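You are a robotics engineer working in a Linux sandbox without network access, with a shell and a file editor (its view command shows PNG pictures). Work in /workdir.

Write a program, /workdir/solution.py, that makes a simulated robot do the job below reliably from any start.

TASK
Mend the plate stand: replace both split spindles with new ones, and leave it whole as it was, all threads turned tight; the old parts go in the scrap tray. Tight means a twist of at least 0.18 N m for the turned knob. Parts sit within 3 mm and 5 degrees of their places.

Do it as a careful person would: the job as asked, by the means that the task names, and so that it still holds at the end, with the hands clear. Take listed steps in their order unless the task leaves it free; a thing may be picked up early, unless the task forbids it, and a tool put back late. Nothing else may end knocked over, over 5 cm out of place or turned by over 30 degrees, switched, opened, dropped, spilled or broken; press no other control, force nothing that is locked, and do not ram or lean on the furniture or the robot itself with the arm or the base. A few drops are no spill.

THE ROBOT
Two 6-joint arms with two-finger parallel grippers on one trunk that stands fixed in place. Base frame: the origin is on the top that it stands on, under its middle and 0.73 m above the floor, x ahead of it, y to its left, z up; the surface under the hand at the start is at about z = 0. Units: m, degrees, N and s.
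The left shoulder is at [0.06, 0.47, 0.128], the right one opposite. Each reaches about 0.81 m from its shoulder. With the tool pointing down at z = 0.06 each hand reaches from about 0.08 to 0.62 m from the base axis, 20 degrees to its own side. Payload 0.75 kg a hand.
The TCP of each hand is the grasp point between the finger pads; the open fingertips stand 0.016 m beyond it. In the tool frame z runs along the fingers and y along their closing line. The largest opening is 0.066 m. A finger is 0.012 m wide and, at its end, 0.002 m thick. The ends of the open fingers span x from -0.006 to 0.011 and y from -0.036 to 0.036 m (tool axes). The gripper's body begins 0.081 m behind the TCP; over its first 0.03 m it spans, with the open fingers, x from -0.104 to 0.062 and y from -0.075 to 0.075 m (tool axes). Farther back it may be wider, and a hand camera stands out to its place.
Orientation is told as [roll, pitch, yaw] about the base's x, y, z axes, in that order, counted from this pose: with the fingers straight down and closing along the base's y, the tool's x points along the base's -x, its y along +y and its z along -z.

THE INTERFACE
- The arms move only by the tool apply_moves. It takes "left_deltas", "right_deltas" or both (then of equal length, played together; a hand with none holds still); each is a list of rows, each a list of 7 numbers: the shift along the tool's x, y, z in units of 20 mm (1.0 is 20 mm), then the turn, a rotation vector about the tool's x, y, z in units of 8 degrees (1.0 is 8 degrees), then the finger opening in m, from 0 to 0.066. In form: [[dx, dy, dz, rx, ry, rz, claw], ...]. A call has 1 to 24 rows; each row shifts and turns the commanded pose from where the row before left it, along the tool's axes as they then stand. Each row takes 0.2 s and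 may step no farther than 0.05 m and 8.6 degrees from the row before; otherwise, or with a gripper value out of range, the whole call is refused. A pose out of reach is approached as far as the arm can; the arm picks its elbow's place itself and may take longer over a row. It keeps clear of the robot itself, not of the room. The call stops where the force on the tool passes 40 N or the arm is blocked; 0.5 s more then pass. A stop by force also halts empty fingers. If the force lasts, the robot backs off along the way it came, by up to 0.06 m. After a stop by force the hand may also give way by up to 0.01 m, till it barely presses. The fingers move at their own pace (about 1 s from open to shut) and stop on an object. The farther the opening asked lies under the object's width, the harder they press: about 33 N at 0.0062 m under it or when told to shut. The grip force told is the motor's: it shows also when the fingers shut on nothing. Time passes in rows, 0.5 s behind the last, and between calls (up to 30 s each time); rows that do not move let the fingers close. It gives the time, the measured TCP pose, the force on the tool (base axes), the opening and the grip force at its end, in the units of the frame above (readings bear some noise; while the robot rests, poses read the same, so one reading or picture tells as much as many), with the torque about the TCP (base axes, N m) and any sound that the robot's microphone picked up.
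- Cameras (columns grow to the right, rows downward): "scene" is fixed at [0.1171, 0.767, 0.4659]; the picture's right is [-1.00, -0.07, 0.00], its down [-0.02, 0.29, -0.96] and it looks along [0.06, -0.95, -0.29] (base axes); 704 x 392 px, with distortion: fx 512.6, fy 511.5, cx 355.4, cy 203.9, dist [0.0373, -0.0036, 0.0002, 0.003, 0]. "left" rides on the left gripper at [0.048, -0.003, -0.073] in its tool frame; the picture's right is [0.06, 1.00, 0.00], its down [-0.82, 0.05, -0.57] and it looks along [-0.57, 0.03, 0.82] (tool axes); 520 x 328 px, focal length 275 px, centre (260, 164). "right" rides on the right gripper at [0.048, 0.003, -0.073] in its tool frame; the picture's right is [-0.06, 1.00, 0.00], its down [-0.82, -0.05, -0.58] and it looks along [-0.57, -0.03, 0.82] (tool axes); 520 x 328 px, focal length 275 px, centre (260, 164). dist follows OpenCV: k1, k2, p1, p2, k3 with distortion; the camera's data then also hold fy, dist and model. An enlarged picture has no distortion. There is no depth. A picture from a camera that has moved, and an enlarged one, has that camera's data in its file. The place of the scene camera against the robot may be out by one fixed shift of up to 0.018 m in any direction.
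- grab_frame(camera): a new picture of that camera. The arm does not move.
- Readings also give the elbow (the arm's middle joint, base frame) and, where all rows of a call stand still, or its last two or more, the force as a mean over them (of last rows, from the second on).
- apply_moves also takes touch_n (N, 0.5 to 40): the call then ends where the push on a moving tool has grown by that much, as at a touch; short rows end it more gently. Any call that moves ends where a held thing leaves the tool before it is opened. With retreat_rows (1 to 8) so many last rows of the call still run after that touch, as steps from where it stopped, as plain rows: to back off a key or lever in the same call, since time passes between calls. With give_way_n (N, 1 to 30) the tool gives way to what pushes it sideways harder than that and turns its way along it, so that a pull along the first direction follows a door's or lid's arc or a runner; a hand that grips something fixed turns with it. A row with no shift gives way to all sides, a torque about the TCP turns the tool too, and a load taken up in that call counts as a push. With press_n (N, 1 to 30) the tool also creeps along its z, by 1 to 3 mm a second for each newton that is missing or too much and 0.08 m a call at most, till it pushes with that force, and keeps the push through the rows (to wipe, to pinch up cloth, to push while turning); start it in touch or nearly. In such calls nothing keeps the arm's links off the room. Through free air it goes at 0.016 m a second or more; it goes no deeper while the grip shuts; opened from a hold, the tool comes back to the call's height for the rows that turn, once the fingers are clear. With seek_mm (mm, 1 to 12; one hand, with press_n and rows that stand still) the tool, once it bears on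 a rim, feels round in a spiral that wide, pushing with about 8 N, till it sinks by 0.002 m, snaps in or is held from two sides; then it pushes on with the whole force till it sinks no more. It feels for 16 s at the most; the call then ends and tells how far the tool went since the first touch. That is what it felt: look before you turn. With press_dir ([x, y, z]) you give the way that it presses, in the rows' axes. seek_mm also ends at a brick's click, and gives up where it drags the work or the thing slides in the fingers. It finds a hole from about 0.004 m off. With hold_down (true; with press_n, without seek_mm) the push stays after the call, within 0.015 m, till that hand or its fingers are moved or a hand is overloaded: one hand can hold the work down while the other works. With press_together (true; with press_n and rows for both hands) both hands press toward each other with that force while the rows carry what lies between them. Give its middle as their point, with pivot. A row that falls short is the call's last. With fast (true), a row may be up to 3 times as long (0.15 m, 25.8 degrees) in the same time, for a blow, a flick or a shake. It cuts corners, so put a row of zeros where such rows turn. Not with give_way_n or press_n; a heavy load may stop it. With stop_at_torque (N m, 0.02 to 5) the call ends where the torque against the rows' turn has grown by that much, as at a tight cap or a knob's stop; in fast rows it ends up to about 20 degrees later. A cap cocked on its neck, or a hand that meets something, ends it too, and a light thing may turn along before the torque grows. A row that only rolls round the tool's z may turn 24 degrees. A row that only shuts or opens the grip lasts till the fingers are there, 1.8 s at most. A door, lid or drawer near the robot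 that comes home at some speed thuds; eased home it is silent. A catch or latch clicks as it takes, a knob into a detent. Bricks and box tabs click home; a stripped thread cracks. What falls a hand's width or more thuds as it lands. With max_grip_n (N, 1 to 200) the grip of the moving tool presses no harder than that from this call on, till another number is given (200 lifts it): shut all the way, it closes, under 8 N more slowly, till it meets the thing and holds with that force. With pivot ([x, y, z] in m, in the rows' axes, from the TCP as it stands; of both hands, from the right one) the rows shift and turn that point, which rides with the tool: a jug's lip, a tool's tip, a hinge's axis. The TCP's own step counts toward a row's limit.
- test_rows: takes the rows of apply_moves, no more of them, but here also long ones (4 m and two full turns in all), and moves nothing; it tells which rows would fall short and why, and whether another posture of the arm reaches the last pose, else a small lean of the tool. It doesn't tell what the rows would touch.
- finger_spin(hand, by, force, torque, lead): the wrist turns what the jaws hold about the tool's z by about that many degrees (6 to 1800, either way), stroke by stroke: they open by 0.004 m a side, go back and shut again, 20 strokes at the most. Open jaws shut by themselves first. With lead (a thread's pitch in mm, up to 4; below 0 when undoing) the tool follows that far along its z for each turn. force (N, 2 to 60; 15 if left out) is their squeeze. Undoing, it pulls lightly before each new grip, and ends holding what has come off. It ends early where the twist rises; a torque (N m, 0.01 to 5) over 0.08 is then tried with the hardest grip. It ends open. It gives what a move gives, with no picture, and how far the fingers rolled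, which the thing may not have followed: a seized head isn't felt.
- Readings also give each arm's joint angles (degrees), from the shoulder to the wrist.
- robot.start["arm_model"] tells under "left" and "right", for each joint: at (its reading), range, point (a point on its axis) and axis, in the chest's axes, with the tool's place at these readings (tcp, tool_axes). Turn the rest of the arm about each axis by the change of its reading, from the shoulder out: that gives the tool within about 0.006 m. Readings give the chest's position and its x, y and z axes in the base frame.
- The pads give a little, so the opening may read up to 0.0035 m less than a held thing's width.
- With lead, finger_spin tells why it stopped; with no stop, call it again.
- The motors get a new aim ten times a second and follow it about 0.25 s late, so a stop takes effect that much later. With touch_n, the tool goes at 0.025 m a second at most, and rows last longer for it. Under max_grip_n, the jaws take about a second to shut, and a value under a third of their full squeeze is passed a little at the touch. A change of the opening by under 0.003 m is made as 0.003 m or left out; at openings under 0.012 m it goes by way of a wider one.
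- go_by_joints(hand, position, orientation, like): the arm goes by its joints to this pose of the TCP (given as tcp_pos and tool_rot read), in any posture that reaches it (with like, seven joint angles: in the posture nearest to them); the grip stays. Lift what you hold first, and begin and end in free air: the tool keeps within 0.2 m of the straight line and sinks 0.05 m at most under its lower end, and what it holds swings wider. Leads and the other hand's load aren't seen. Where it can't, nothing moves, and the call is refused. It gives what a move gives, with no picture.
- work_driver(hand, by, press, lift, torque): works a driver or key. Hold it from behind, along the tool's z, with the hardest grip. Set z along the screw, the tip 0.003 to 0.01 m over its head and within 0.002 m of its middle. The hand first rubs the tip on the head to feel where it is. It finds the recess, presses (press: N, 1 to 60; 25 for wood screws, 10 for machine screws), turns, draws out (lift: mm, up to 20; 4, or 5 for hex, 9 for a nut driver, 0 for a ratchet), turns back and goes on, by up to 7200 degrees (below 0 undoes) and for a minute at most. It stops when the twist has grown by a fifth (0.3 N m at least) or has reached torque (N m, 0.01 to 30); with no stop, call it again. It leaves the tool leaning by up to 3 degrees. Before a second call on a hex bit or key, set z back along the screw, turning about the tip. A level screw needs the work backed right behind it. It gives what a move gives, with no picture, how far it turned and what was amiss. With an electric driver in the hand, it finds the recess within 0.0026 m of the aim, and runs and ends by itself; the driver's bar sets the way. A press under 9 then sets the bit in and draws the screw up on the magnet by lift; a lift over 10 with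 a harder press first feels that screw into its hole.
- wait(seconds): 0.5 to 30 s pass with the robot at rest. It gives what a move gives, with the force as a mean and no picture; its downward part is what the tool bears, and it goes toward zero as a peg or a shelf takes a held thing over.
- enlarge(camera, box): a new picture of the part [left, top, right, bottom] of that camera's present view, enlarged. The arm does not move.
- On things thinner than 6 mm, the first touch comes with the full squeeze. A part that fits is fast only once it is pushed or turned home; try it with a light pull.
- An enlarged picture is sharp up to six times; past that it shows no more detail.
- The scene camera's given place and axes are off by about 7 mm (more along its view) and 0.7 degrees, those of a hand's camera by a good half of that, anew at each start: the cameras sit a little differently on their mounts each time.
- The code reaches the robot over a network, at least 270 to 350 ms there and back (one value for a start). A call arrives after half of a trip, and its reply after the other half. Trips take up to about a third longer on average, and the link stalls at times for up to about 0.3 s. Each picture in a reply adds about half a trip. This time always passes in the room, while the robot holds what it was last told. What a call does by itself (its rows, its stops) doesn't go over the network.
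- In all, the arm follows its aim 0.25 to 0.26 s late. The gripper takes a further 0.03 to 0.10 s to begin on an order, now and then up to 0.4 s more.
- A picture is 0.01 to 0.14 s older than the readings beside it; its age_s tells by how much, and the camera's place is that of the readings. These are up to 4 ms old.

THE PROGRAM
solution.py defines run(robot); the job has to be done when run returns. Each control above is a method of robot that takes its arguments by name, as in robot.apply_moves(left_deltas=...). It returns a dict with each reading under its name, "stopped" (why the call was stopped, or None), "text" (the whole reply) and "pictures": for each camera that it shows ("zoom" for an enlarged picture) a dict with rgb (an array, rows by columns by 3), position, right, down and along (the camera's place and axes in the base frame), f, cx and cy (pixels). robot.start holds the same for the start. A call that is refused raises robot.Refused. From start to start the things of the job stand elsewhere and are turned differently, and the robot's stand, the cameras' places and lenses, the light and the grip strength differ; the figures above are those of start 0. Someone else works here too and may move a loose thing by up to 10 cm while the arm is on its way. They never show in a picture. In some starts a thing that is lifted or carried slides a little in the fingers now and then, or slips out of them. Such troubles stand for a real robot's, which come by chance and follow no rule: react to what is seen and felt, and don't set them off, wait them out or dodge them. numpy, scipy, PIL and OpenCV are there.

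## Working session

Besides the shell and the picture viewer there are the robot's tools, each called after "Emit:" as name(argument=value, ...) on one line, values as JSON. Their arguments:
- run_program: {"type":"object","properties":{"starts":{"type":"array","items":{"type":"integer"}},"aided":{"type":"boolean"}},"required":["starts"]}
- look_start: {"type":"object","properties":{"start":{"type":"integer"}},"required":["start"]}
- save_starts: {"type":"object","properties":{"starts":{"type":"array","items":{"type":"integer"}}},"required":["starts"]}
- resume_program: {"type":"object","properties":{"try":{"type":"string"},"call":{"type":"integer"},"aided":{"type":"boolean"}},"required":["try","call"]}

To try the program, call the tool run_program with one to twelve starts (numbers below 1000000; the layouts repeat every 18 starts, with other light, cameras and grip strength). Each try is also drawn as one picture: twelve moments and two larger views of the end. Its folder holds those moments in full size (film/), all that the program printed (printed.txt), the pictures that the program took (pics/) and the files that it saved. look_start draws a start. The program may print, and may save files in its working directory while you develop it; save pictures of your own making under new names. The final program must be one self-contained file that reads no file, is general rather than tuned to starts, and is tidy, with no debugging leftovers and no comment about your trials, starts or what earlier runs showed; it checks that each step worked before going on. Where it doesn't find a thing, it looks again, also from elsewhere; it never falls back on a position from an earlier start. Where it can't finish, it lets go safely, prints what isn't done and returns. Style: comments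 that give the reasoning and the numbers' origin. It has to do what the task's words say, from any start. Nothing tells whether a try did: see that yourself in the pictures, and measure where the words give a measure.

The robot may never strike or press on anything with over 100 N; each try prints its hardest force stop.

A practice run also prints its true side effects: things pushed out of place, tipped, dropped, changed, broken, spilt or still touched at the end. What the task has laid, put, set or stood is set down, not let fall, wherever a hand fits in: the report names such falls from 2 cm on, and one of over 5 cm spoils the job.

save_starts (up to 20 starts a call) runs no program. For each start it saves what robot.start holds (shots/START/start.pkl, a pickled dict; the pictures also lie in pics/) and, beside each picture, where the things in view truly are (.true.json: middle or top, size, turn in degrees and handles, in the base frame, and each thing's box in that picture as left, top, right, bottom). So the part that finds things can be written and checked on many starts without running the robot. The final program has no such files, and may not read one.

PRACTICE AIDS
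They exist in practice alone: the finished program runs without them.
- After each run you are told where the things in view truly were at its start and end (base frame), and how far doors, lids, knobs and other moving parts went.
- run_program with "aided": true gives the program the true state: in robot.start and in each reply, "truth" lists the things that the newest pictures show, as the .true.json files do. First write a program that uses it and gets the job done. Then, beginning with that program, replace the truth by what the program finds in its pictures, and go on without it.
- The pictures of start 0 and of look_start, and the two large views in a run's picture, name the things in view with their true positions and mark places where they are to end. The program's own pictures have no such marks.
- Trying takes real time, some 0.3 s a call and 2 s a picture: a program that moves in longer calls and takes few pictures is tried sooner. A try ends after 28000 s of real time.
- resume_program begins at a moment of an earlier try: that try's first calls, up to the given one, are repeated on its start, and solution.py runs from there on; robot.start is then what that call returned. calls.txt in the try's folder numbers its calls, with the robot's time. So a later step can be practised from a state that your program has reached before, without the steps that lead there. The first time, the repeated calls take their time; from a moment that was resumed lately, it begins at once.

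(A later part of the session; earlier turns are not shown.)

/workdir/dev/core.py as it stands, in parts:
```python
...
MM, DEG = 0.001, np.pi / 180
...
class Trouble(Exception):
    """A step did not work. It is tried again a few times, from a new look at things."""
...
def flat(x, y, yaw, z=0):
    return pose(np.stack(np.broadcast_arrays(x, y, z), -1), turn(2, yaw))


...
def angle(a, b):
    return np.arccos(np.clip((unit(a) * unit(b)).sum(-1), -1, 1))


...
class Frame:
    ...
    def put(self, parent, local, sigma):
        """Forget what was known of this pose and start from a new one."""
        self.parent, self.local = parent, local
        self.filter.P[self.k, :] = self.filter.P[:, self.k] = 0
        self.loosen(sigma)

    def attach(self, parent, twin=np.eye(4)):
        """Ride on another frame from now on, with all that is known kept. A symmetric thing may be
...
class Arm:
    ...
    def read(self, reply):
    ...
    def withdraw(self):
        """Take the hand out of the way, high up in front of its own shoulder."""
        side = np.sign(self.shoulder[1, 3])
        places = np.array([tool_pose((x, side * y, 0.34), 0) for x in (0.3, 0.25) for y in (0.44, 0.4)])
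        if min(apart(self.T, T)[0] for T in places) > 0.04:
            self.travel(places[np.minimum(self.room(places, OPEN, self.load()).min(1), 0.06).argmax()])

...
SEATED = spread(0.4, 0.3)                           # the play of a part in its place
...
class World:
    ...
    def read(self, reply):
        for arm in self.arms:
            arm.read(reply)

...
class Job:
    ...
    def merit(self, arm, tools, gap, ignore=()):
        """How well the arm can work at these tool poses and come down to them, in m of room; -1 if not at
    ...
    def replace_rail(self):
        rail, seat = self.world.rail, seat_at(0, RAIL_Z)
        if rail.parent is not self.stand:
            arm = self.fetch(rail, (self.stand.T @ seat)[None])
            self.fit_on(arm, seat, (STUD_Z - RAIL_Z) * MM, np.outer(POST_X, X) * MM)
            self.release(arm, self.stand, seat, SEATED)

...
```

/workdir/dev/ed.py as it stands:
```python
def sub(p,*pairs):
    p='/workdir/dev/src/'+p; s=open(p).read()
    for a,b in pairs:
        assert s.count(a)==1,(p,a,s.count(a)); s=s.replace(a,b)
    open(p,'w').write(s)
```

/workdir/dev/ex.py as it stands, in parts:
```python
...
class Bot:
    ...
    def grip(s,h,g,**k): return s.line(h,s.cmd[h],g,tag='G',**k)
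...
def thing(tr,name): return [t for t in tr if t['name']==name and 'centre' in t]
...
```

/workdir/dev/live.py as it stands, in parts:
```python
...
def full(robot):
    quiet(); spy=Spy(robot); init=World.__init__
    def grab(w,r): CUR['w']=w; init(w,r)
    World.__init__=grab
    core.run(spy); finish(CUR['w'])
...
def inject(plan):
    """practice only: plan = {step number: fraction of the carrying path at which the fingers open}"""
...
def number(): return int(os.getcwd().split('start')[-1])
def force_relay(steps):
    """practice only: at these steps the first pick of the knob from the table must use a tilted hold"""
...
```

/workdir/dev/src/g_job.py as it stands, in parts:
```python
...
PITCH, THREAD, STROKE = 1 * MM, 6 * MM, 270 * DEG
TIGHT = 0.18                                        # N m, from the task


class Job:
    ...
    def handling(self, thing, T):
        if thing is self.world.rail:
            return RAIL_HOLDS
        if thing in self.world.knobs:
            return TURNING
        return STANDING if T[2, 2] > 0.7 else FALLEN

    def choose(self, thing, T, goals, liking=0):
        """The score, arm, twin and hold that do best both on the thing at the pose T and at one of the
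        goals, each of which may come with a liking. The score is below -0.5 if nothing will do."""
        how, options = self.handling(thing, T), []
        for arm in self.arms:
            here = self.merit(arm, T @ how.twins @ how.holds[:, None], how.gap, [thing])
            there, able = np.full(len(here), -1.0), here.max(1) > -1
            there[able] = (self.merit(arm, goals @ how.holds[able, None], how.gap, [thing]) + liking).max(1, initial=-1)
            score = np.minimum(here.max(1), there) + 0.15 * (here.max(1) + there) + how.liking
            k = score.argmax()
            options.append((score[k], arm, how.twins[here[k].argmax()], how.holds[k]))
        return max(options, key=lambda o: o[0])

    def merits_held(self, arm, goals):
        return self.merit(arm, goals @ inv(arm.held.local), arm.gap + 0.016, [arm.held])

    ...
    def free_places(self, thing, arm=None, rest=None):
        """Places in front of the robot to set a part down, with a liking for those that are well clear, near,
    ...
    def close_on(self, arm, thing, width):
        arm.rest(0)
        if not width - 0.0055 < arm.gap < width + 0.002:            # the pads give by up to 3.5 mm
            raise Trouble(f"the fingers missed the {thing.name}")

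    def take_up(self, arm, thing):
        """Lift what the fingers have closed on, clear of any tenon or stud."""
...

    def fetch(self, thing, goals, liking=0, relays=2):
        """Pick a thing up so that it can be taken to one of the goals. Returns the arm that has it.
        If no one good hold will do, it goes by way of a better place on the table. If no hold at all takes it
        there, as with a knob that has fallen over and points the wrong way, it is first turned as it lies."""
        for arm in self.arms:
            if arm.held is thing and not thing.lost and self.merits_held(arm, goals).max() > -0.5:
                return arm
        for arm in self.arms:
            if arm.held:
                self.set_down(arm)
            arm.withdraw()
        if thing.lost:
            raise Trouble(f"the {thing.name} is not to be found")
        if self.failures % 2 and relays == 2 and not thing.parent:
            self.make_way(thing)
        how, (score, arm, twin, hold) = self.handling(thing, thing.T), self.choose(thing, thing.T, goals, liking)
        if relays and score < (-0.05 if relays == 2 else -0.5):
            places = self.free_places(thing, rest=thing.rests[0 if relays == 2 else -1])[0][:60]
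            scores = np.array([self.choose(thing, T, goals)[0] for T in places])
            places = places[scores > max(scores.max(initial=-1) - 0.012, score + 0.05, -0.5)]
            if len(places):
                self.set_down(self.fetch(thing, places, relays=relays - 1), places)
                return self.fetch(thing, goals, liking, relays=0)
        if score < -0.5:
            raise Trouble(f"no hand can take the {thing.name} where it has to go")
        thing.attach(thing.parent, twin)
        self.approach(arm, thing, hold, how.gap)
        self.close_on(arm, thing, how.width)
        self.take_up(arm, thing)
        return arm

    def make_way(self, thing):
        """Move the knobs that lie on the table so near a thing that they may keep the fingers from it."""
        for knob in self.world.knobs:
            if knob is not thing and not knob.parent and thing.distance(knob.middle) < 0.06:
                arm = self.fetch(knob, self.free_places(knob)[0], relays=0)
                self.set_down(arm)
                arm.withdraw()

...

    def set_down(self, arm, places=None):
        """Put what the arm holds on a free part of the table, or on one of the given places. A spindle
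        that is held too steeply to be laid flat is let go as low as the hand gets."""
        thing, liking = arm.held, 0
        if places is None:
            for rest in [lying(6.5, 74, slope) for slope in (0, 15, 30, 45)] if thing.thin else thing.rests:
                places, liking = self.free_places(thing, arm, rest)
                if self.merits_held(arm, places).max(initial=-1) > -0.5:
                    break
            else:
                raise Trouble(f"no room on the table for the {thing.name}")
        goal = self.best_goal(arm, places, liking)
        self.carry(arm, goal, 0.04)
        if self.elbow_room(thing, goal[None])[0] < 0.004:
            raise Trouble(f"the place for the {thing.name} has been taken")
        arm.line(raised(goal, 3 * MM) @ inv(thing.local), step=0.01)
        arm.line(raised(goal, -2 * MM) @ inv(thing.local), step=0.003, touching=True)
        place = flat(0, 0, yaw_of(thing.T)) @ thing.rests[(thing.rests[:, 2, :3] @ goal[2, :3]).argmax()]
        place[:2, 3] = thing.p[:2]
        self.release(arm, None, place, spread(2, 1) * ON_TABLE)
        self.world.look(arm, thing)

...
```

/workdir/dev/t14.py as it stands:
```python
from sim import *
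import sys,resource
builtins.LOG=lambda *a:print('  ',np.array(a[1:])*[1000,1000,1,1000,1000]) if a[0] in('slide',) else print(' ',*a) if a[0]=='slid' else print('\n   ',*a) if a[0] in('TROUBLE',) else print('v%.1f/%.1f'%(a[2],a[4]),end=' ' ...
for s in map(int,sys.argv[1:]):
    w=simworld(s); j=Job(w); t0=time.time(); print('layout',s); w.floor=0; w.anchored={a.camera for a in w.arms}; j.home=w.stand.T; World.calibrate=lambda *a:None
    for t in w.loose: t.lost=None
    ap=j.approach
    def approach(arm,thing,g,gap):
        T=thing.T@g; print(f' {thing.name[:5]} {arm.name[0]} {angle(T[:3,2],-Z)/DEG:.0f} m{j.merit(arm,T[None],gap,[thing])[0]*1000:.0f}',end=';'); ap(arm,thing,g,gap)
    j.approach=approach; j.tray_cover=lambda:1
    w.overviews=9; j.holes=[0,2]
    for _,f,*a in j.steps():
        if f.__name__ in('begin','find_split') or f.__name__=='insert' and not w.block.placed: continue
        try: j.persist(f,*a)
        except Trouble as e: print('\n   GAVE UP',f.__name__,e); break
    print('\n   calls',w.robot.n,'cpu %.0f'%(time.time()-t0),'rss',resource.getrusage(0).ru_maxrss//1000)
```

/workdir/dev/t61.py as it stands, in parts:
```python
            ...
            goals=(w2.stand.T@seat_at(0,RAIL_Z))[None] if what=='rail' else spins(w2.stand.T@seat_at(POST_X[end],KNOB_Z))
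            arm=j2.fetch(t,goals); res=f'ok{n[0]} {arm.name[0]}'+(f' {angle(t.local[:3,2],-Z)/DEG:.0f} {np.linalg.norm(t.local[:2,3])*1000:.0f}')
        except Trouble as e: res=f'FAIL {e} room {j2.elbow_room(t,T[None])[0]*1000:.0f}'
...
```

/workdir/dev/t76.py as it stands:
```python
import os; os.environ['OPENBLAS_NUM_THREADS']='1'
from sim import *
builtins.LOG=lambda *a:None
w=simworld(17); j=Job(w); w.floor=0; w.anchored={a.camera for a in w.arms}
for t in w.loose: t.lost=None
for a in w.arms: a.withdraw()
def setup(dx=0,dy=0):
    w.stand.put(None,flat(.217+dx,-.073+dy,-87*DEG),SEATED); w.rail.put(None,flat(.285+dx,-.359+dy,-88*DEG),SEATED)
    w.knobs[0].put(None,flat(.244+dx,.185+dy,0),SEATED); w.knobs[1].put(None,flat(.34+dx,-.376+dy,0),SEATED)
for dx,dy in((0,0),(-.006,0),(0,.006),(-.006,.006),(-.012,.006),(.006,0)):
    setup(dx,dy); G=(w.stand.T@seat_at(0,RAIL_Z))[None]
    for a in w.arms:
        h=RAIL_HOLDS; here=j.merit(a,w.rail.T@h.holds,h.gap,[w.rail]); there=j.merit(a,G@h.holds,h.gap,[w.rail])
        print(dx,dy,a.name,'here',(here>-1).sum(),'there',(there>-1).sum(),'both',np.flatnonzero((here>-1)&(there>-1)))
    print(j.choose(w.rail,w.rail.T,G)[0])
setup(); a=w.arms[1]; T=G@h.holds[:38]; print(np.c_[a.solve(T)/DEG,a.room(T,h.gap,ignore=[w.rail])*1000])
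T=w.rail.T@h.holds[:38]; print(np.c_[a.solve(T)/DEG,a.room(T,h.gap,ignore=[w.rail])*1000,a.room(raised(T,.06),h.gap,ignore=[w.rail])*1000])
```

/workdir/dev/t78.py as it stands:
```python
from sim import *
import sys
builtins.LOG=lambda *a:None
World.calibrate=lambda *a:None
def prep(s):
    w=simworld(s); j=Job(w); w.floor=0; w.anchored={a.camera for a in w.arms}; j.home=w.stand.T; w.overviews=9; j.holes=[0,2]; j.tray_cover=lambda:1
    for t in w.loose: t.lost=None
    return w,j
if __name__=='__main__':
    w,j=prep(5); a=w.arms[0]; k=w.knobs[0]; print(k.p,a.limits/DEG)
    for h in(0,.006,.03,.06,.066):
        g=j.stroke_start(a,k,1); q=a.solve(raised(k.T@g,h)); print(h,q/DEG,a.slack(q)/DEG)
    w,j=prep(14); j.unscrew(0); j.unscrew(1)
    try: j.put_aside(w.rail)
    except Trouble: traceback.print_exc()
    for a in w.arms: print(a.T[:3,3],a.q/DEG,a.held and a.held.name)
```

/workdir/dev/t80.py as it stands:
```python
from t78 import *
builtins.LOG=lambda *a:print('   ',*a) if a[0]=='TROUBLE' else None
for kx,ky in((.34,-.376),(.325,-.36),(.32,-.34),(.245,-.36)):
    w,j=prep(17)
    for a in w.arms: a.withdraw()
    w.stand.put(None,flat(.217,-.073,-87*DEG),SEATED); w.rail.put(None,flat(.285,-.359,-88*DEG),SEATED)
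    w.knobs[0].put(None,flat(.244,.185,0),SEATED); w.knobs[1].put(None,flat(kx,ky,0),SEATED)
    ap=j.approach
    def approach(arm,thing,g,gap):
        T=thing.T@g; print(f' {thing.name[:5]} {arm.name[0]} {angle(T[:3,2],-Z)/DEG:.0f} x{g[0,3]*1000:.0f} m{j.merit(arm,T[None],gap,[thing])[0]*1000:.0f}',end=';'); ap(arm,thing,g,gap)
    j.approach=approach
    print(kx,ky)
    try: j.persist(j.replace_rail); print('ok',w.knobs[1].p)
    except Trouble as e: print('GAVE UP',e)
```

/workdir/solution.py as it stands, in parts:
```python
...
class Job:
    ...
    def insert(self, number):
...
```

```bash
cd /workdir/dev; export OPENBLAS_NUM_THREADS=1; python3 t76.py | head -70; cat src/b_filter.py | sed -n 60,123p
```

```text
0 0 left here 0 there 10 both []
0 0 right here 17 there 55 both [ 8 29 46 47 48 49 50 62 63 64 67 68 69 82 83 84 85]
0.013236986882520103
-0.006 0 left here 0 there 5 both []
-0.006 0 right here 16 there 47 both [ 8 47 48 49 50 62 63 64 67 68 69 82 83 84]
0.012948229259536894
0 0.006 left here 0 there 13 both []
0 0.006 right here 17 there 55 both [46 47 48 49 50 62 63 64 66 67 68 69 82 83 84 85]
-0.08335750600063584
-0.006 0.006 left here 0 there 5 both []
-0.006 0.006 right here 17 there 49 both [47 48 49 50 62 63 64 66 67 68 69 82 83 84]
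-0.08335750600064232
-0.012 0.006 left here 0 there 3 both []
-0.012 0.006 right here 17 there 40 both [47 48 49 50 62 63 64 66 67 68 69 82 83 84]
-0.08335750600064915
0.006 0 left here 0 there 16 both []
0.006 0 right here 21 there 57 both [ 8  9 10 27 28 29 46 47 48 49 50 62 63 64 67 68 69 82 83 84 85]
0.014780050475833535
[[ 63.33 -10.47 123.84  40.81  32.39 121.96  11.25  -6.39]
 [ 64.59  -9.28 120.13  30.72  36.78 132.04  11.82  -3.43]
 [ 65.84  -7.73 116.29  23.09  41.89 139.59  12.47   4.02]
 [ 67.06  -5.86 112.32  17.28  47.42 145.27  12.91  13.31]
 [ 68.24  -3.71 108.26  12.77  53.19 149.58  13.33  23.26]
 [ 69.37  -1.3  104.11   9.19  59.08 152.9   13.79  33.41]
 [ 70.44   1.32  99.88   6.29  65.03 155.47  14.3   43.54]
 [ 71.45   4.13  95.59   3.87  71.01 157.48  14.87  40.44]
 [ 72.38   7.1   91.24   1.81  76.98 159.05  15.05  32.94]
 [ 73.25  10.23  86.83   0.    82.94 160.25  14.97  25.99]
 [ 74.05  13.48  82.38  -1.62  88.87 161.15  14.92  19.58]
 [ 74.79  16.85  77.88  -3.12  94.77 161.79  14.91  13.68]
 [ 75.46  20.32  73.35  -4.55 100.63 162.18  14.94   8.29]
 [ 76.08  23.88  68.77  -5.96 106.46 162.35  15.     3.39]
 [ 76.63  27.52  64.16  -7.39 112.26 162.28  -1.07  -1.07]
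 [ 77.14  31.24  59.5   -8.91 118.02 161.96  -5.08  -5.08]
 [ 77.59  35.02  54.8  -10.56 123.75 161.36  -8.69  -8.69]
 [ 77.99  38.87  50.04 -12.45 129.43 160.41 -51.48 -51.48]
 [ 78.35  42.79  45.23 -14.68 135.08 159.02 -96.67 -96.67]
 [ 78.42  43.69  44.12 -14.66 135.3  -20.95 -98.4  -98.4 ]
 [ 78.07  39.75  48.96 -12.42 129.65 -19.54 -53.21 -53.21]
 [ 77.68  35.89  53.73 -10.53 123.97 -18.57  -9.45  -9.45]
 [ 77.24  32.09  58.44  -8.87 118.24 -17.95  -5.93  -5.93]
 [ 76.75  28.35  63.11  -7.35 112.49 -17.62  -2.01  -2.01]
 [ 76.21  24.7   67.73  -5.92 106.7  -17.54  13.36   2.34]
 [ 75.61  21.12  72.32  -4.52 100.88 -17.69  13.86   7.14]
 [ 74.95  17.63  76.86  -3.1   95.02 -18.07  14.41  12.42]
 [ 74.23  14.23  81.37  -1.61  89.13 -18.68  14.62  18.2 ]
 [ 73.44  10.95  85.83   0.    83.22 -19.56  14.53  24.5 ]
 [ 72.58   7.8   90.25   1.79  77.27 -20.74  14.49  31.32]
 [ 71.66   4.79  94.61   3.82  71.32 -22.27  14.47  38.7 ]
 [ 70.67   1.94  98.92   6.21  65.35 -24.23  14.5   46.61]
 [ 69.62  -0.73 103.16   9.07  59.41 -26.75  14.56  50.21]
 [ 68.5   -3.18 107.33  12.59  53.53 -30.    14.54  41.99]
 [ 67.33  -5.4  111.41  17.01  47.77 -34.21  13.77  33.88]
 [ 66.12  -7.34 115.4   22.7   42.24 -39.76  13.05  26.06]
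 [ 64.87  -8.96 119.27  30.15  37.11 -47.13  12.38  18.78]
 [ 63.61 -10.24 123.01  40.01  32.67 -56.96  11.78  12.6 ]]
[[  -8.32    5.22  145.78   56.89   56.15   35.05   -1.38   11.26   35.35   36.13]
 [  -5.16    2.23  145.78   53.39   52.61   41.42   -1.64   22.97   35.     44.02]
 [  -1.71   -0.35  145.59   49.     49.32   48.61   -1.87   34.47   34.74   50.09]
 [   2.     -2.46  145.19   43.64   46.43   56.69   -2.05   45.66   34.58   57.23]
 [   5.9    -4.06  144.6    37.29   44.11   65.64   -1.93   52.64   34.5    65.39]
 [   9.93   -5.13  143.83   30.08   42.52   75.31   -1.39   54.85   34.53   66.55]
 [  14.02   -5.66  142.88   22.32   41.8    85.41   -0.56   57.34   34.52   65.34]
 [  18.07   -5.67  141.78   14.44   42.01   95.48    0.47   60.05   34.19   64.57]
 [  22.04   -5.18  140.54    6.88   43.14  105.08    1.59   57.56   33.96   64.95]
 [  25.84   -4.23  139.17    0.     45.06  113.84    1.43   50.64   33.83   66.56]
 [  29.44   -2.86  137.69   -6.01   47.63  121.58    0.46   44.14   33.8    66.56]
 [  32.79   -1.12  136.12  -11.12   50.69  128.27   -0.46   38.1    33.87   64.18]
 [  35.88    0.94  134.47  -15.39   54.08  133.98   -1.62   32.58   34.05   59.93]
 [  38.71    3.27  132.76  -18.93   57.7   138.81   -2.96   27.6    34.33   56.03]
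        return A

    def correct(self, dx):
        self.local = self.local @ pose(dx[:3], rot(dx[3:]))

    def loosen(self, sigma, about=None):
        """It may have moved by so much, along and about the table's axes or those of the world pose `about`."""
        A = adjoint(inv(self.T) @ (pose(self.p) if about is None else about))
        self.filter.P[self.k, self.k] += A * sigma**2 @ A.T

    def doubt(self, point):
        """The covariance of where a point on this frame lies in the world."""
        A = self.jacobian()
        J = A[:3] + np.cross(A[3:].T, point).T
        return J @ self.filter.P @ J.T

    def put(self, parent, local, sigma):
        """Forget what was known of this pose and start from a new one."""
        self.parent, self.local = parent, local
        self.filter.P[self.k, :] = self.filter.P[:, self.k] = 0
        self.loosen(sigma)

    def attach(self, parent, twin=np.eye(4)):
        """Ride on another frame from now on, with all that is known kept. A symmetric thing may be
        counted in another of its equal poses, its `twin`."""
        T, A = self.T @ twin, self.jacobian()
        if parent is not None:
            A = A - parent.jacobian()
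        M = np.eye(Filter.SIZE)
        M[self.k] = adjoint(inv(T)) @ A
        self.filter.P = M @ self.filter.P @ M.T
        self.parent, self.local = parent, T if parent is None else inv(parent.T) @ T


class Joints(Frame):
    """An arm's chain. `local` holds each joint's zero error, and its give in rad per N m."""

    def __init__(self, filter_, shoulder):
        sigma = np.array([2, 2, 2, 2, 2, 2, 0, 0.4, 0.4, 1, 1, 0]) * DEG
        super().__init__(filter_, shoulder, np.zeros(12), sigma)
        self.q = np.zeros(6)

    def true(self, q):
        return q + self.local[:6] + self.local[6:] * weight_torque(q)

    def reading(self, q_true):
        q = q_true - self.local[:6]
        for _ in range(2):
            q = q + q_true - self.true(q)
        return q

    @property
    def T(self):
        return self.parent.T @ forward(self.true(self.q))

    def jacobian(self):
        axes, points = joint_axes(self.true(self.q))
        J = adjoint(self.parent.T) @ np.vstack([np.cross(points, axes).T, axes.T])
        A = self.parent.jacobian()
        A[:, self.k] += np.hstack([J, J * weight_torque(self.q)])
        return A

    def correct(self, dx):
        self.local = self.local + dx
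```

View /workdir/runs/055_start701/film.png

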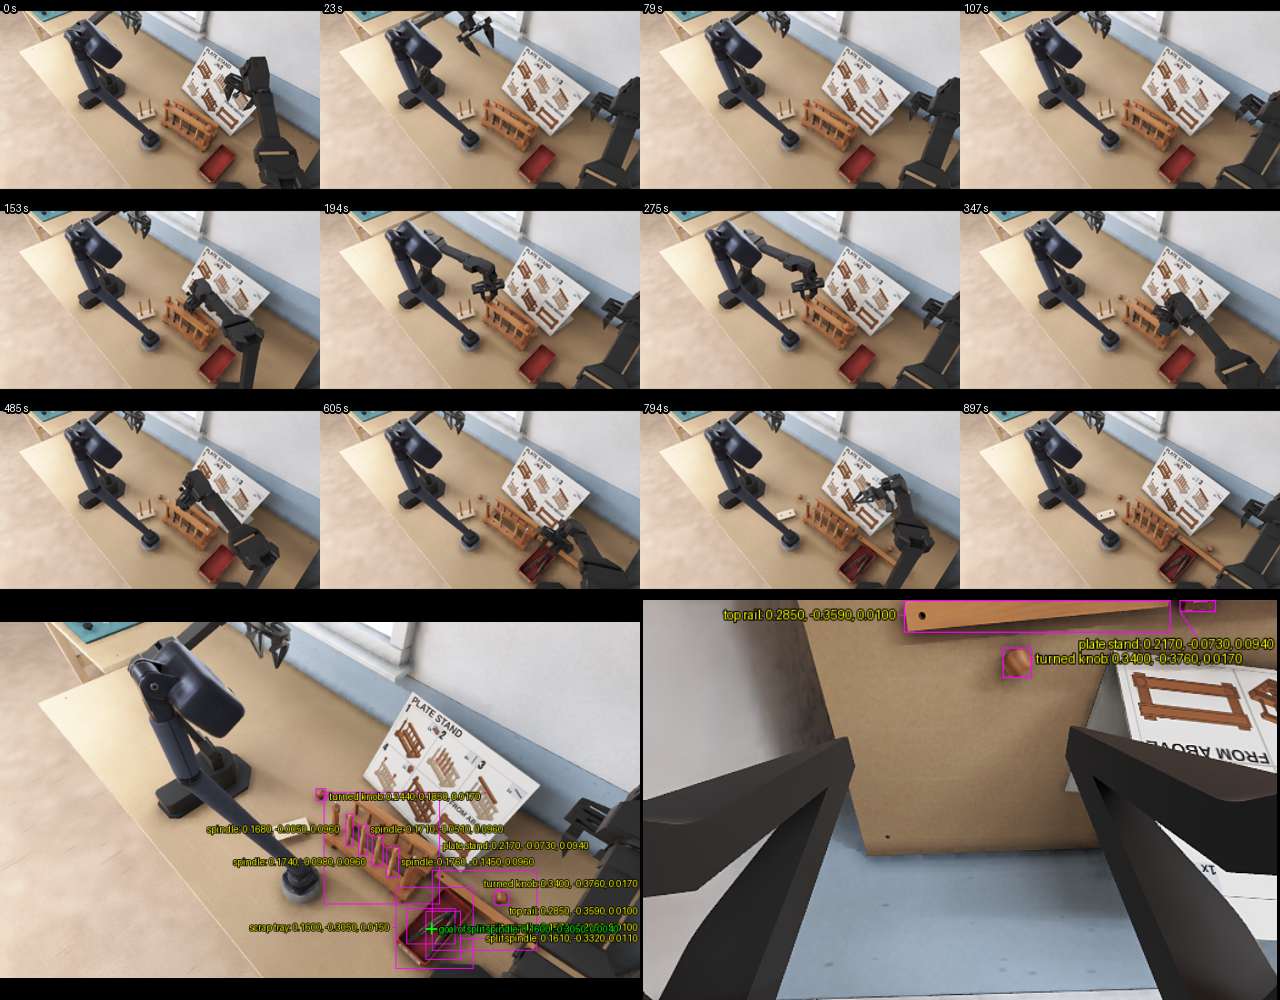

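```bash
cd /workdir/dev; export OPENBLAS_NUM_THREADS=1; cat > t81.py <<'E'
from t78 import *
builtins.LOG=lambda *a:print('   ',*a) if a[0]=='TROUBLE' else None
for dx,dy in((0,.006),(-.006,.006),(-.012,.006),(0,.003)):
    w,j=prep(17)
    for a in w.arms: a.withdraw()
    w.stand.put(None,flat(.217+dx,-.073+dy,-87*DEG),SEATED); w.rail.put(None,flat(.285+dx,-.359+dy,-88*DEG),SEATED)
    w.knobs[0].put(None,flat(.244+dx,.185+dy,0),SEATED); w.knobs[1].put(None,flat(.34+dx,-.376+dy,0),SEATED)
    ap=j.approach
    def approach(arm,thing,g,gap):
        T=thing.T@g; print(f' {thing.name[:5]} {arm.name[0]} {angle(T[:3,2],-Z)/DEG:.0f} x{g[0,3]*1000:.0f} m{j.merit(arm,T[None],gap,[thing])[0]*1000:.0f}',end=';'); ap(arm,thing,g,gap)
    j.approach=approach; t0=time.time()
    try: j.replace_rail(); print('ok',time.time()-t0)
    except Trouble as e: print('GAVE UP',e,time.time()-t0,[f.lineno for f in traceback.extract_tb(e.__traceback__)])
E
timeout 500 python3 t81.py
```

```text
GAVE UP no hand can take the top rail where it has to go 42.088452100753784 [12, 1946, 1602, 1602, 1605]
 top r r 0 x68 m13;ok 3.0306801795959473
GAVE UP no hand can take the top rail where it has to go 3.5216119289398193 [12, 1946, 1602, 1602, 1605]
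GAVE UP no hand can take the top rail where it has to go 38.39876580238342 [12, 1946, 1602, 1602, 1605]
```

```bash
cd /workdir/dev; export OPENBLAS_NUM_THREADS=1; python3 - <<'E'
p='/workdir/dev/src/g_job.py'
s=open(p).read()
a=s.index('    def fetch(self'); b=s.index('    def make_way(self')
s=s[:a]+'''    def fetch(self, thing, goals, liking=0, relays=2):
        """Pick a thing up so that it can be taken to one of the goals. Returns the arm that has it.
        If no one good hold will do, it goes by way of a better place on the table. If no hold at all takes it
        there, as with a knob that has fallen over and points the wrong way, it is first turned as it lies.
        So that a failure is not just repeated, every third try takes a fresh grip."""
        for arm in self.arms:
            if arm.held is thing and not thing.lost and self.failures % 3 < 2:
                if self.merits_held(arm, goals).max() > BARRED:
                    return arm
        for arm in self.arms:
            if arm.held:
                self.set_down(arm)
            arm.withdraw()
        if thing.lost:
            raise Trouble(f"the {thing.name} is not to be found")
        if relays == 2 and self.failures % 2 == 0 and self.choose(thing, thing.T, goals, liking)[0] < MAKESHIFT:
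            self.make_way(thing)
        how, (score, arm, twin, hold) = self.handling(thing, thing.T), self.choose(thing, thing.T, goals, liking)
        if relays and score < (MAKESHIFT if relays == 2 else BARRED):
            places = self.free_places(thing, rest=thing.rests[0 if relays == 2 else -1])[0][:60]
            scores = np.array([self.choose(thing, T, goals)[0] for T in places])
            better = scores > max(score - MAKESHIFT, BARRED)
            places, scores = places[better], scores[better]
            if len(places) and (score < BARRED or self.choose(thing, thing.T, places)[0] > BARRED):
                self.set_down(self.fetch(thing, places, scores, relays - 1), places, scores)
                return self.fetch(thing, goals, liking, relays=0)
        if score < BARRED:
            raise Trouble(f"no hand can take the {thing.name} where it has to go")
        thing.attach(thing.parent, twin)
        self.approach(arm, thing, hold, how.gap)
        self.close_on(arm, thing, how.width)
        self.take_up(arm, thing)
        return arm

'''+s[b:]
s=s.replace('''    def set_down(self, arm, places=None):''','''    def set_down(self, arm, places=None, liking=0):''').replace('''        thing, liking = arm.held, 0
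        if places is None:''','''        thing = arm.held
        if places is None:''')
s=s.replace("The score is below -0.5 if nothing will do.","The score is below BARRED if nothing will do.")
s=s.replace("-0.5:","BARRED:")
s=s.replace('''TIGHT = 0.18                                        # N m, from the task
''','''TIGHT = 0.18                                        # N m, from the task
MAKESHIFT, BARRED = -0.05, -0.5                     # a lower score means a makeshift hold, or none at all
''')
open(p,'w').write(s)
E
grep -n "0\.5\b" src/g_job.py; python3 build.py; (timeout 500 python3 t81.py > /tmp/a.txt 2>&1 & timeout 500 python3 t80.py > /tmp/b.txt 2>&1; wait); cat /tmp/a.txt /tmp/b.txt
```

```text
37:MAKESHIFT, BARRED = -0.05, -0.5                     # a lower score means a makeshift hold, or none at all
237:                    score -= 1.5 * distance + 0.5 * abs(sight[2])
411:        knob.put(self.stand, raised(seat_at(POST_X[end], KNOB_Z), height), spread((0.3, 0.3, 0.7), 0.5))
542:                red = (view.colours(view.pixels(points[shown]) + 0.5) - view.table)[:, 0]
 knob r 0 x0 m14; top r r 35 x0 m10;ok 3.271744966506958
 knob r 0 x0 m14; top r r 0 x33 m13; top r r 10 x2 m13;ok 4.220808982849121
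 knob r 0 x0 m14; top r r 0 x33 m13; top r r 15 x3 m13;ok 5.0377418994903564
 knob r 0 x0 m14; top r r 30 x-0 m12;ok 2.7945666313171387
0.34 -0.376
 top r r 5 x2 m10;ok [ 0.34 -0.38  0.  ]
0.325 -0.36
 knob r 0 x0 m14; top r r 20 x3 m13;ok [ 0.38 -0.38  0.  ]
0.32 -0.34
 knob r 0 x0 m13; top r r 20 x3 m13;ok [ 0.38 -0.38  0.  ]
0.245 -0.36
    TROUBLE replace_rail no hand can take the knob where it has to go
Trying again: no hand can take the knob where it has to go.
 top r r 0 x37 m13;ok [ 0.24 -0.36  0.  ]
```

```bash
cd /workdir/dev; export OPENBLAS_NUM_THREADS=1; cat > harness_057.py <<'E'
import os; os.environ['OPENBLAS_NUM_THREADS']='1'
import sys; sys.path.insert(0,'/workdir/dev')
import live
PLANS={817:{11:0.25},820:{9:0.25}}
RELAY={819:{11:25}}
def run(robot):
    n=live.number(); live.inject(PLANS.get(n,{})); live.force_relay(RELAY.get(n,{})); live.full(robot)
E
sed -i 's/w.floor=0; w.anchored/w.floor=0; World.calibrate=lambda *a:None; w.anchored/' t61.py
timeout 300 python3 t14.py 17 5 > /tmp/a.txt 2>&1 & timeout 300 python3 t61.py 1 lying 2 > /tmp/b.txt 2>&1; wait; cat /tmp/a.txt /tmp/b.txt; cp harness_057.py ../solution.py
```

```text
layout 17
   [16.07  1.18 -9.31 38.32 38.32]
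 plate r 0 m14; knob l 0 m12; knob r 0 m14; top r l 35 m12; old s r 40 m13; old s r 60 m14; new s l 30 m14;v3.4/0.5  new s l 25 m14;v3.3/0.6  top r l 35 m12;v3.5/0.7  knob l 0 m14;v3.6/0.8  knob l 0 m13; knob r 0 m14;v3.5/0.5  knob r 0 m14;  slid 0.0285625270461932 9.309904637904483

   calls 414 cpu 25 rss 120
layout 5
   [-14.47  16.3    3.35  45.56  45.56]
 plate l 0 m14; knob l 0 m13; knob l 0 m13; top r l 40 m12; old s l 50 m14; old s l 55 m14; new s l 30 m14;v3.4/0.6  new s l 35 m14;v3.5/0.9  top r l 40 m10;v3.5/0.8  knob l 0 m14;v3.5/0.5  knob l 0 m13; knob l 0 m14;v3.4/0.4  knob l 0 m14;  slid 0.025705745711931207 3.349171022643007

   calls 416 cpu 30 rss 126
layout 2 [array([247., 198.]), array([ 324., -354.]), array([353., 283.])]
    [158. 156.] ok1 l 0 0 10s;    [ 392. -328.] ok1 r 0 0 8s;    [314. 162.] ok0 l 120 15 9s;    [ 413. -336.] ok1 r 0 0 8s;    [185. 266.] ok0 l 90 18 10s;    [ 259. -356.] ok0 r 75 17 7s;
```

```bash
cd /workdir/dev; export OPENBLAS_NUM_THREADS=1; PYTHONPATH=. python3 - <<'E'
from ed import sub
sub('g_job.py',
('''        So that a failure is not just repeated, every third try takes a fresh grip."""
''','''        So that a failure is not just repeated, every second try is content with a makeshift hold,
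        and every third takes a fresh grip."""
'''),
('''        if relays == 2 and self.failures % 2 == 0 and self.choose(thing, thing.T, goals, liking)[0] < MAKESHIFT:
            self.make_way(thing)
''','''        choosy = relays == 2 and self.failures % 2 == 0
        if choosy and self.choose(thing, thing.T, goals, liking)[0] < MAKESHIFT:
            self.make_way(thing)
'''),
('''        if relays and score < (MAKESHIFT if relays == 2 else BARRED):
''','''        if relays and score < (MAKESHIFT if choosy else BARRED):
'''),
('''            places, scores = places[better], scores[better]
            if len(places) and (score < BARRED or self.choose(thing, thing.T, places)[0] > BARRED):
                self.set_down(self.fetch(thing, places, scores, relays - 1), places, scores)
''','''            places, scores = places[better], scores[better]
            if len(places):
                self.set_down(self.fetch(thing, places, scores, relays - 1), places, scores)
'''),
)
E
python3 build.py; sed -i 's/arm=j2.fetch(t,goals); res=/out=[]; j2.persist(lambda:out.append(j2.fetch(t,goals))); arm=out[0]; res=/' t61.py
(timeout 400 python3 t81.py > /tmp/a.txt 2>&1 & timeout 400 python3 t61.py 1 lying 2 > /tmp/b.txt 2>&1; wait); cat /tmp/a.txt /tmp/b.txt
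```

```text
 knob r 0 x0 m14; top r r 35 x0 m10;ok 3.155919075012207
 knob r 0 x0 m14; top r r 0 x33 m13; top r r 10 x2 m13;ok 4.039798259735107
 knob r 0 x0 m14; top r r 0 x33 m13; top r r 15 x3 m13;ok 4.153092861175537
 knob r 0 x0 m14; top r r 30 x-0 m12;ok 2.8494784832000732
layout 2 [array([247., 198.]), array([ 324., -354.]), array([353., 283.])]
    [158. 156.] ok1 l 0 0 10s;    [ 392. -328.] ok1 r 0 0 7s;    [314. 162.] ok2 l 0 0 14s;    [ 413. -336.] ok1 r 0 0 6s;    [185. 266.] ok2 l 0 0 14s;    [ 259. -356.] ok2 r 0 0 12s;
```

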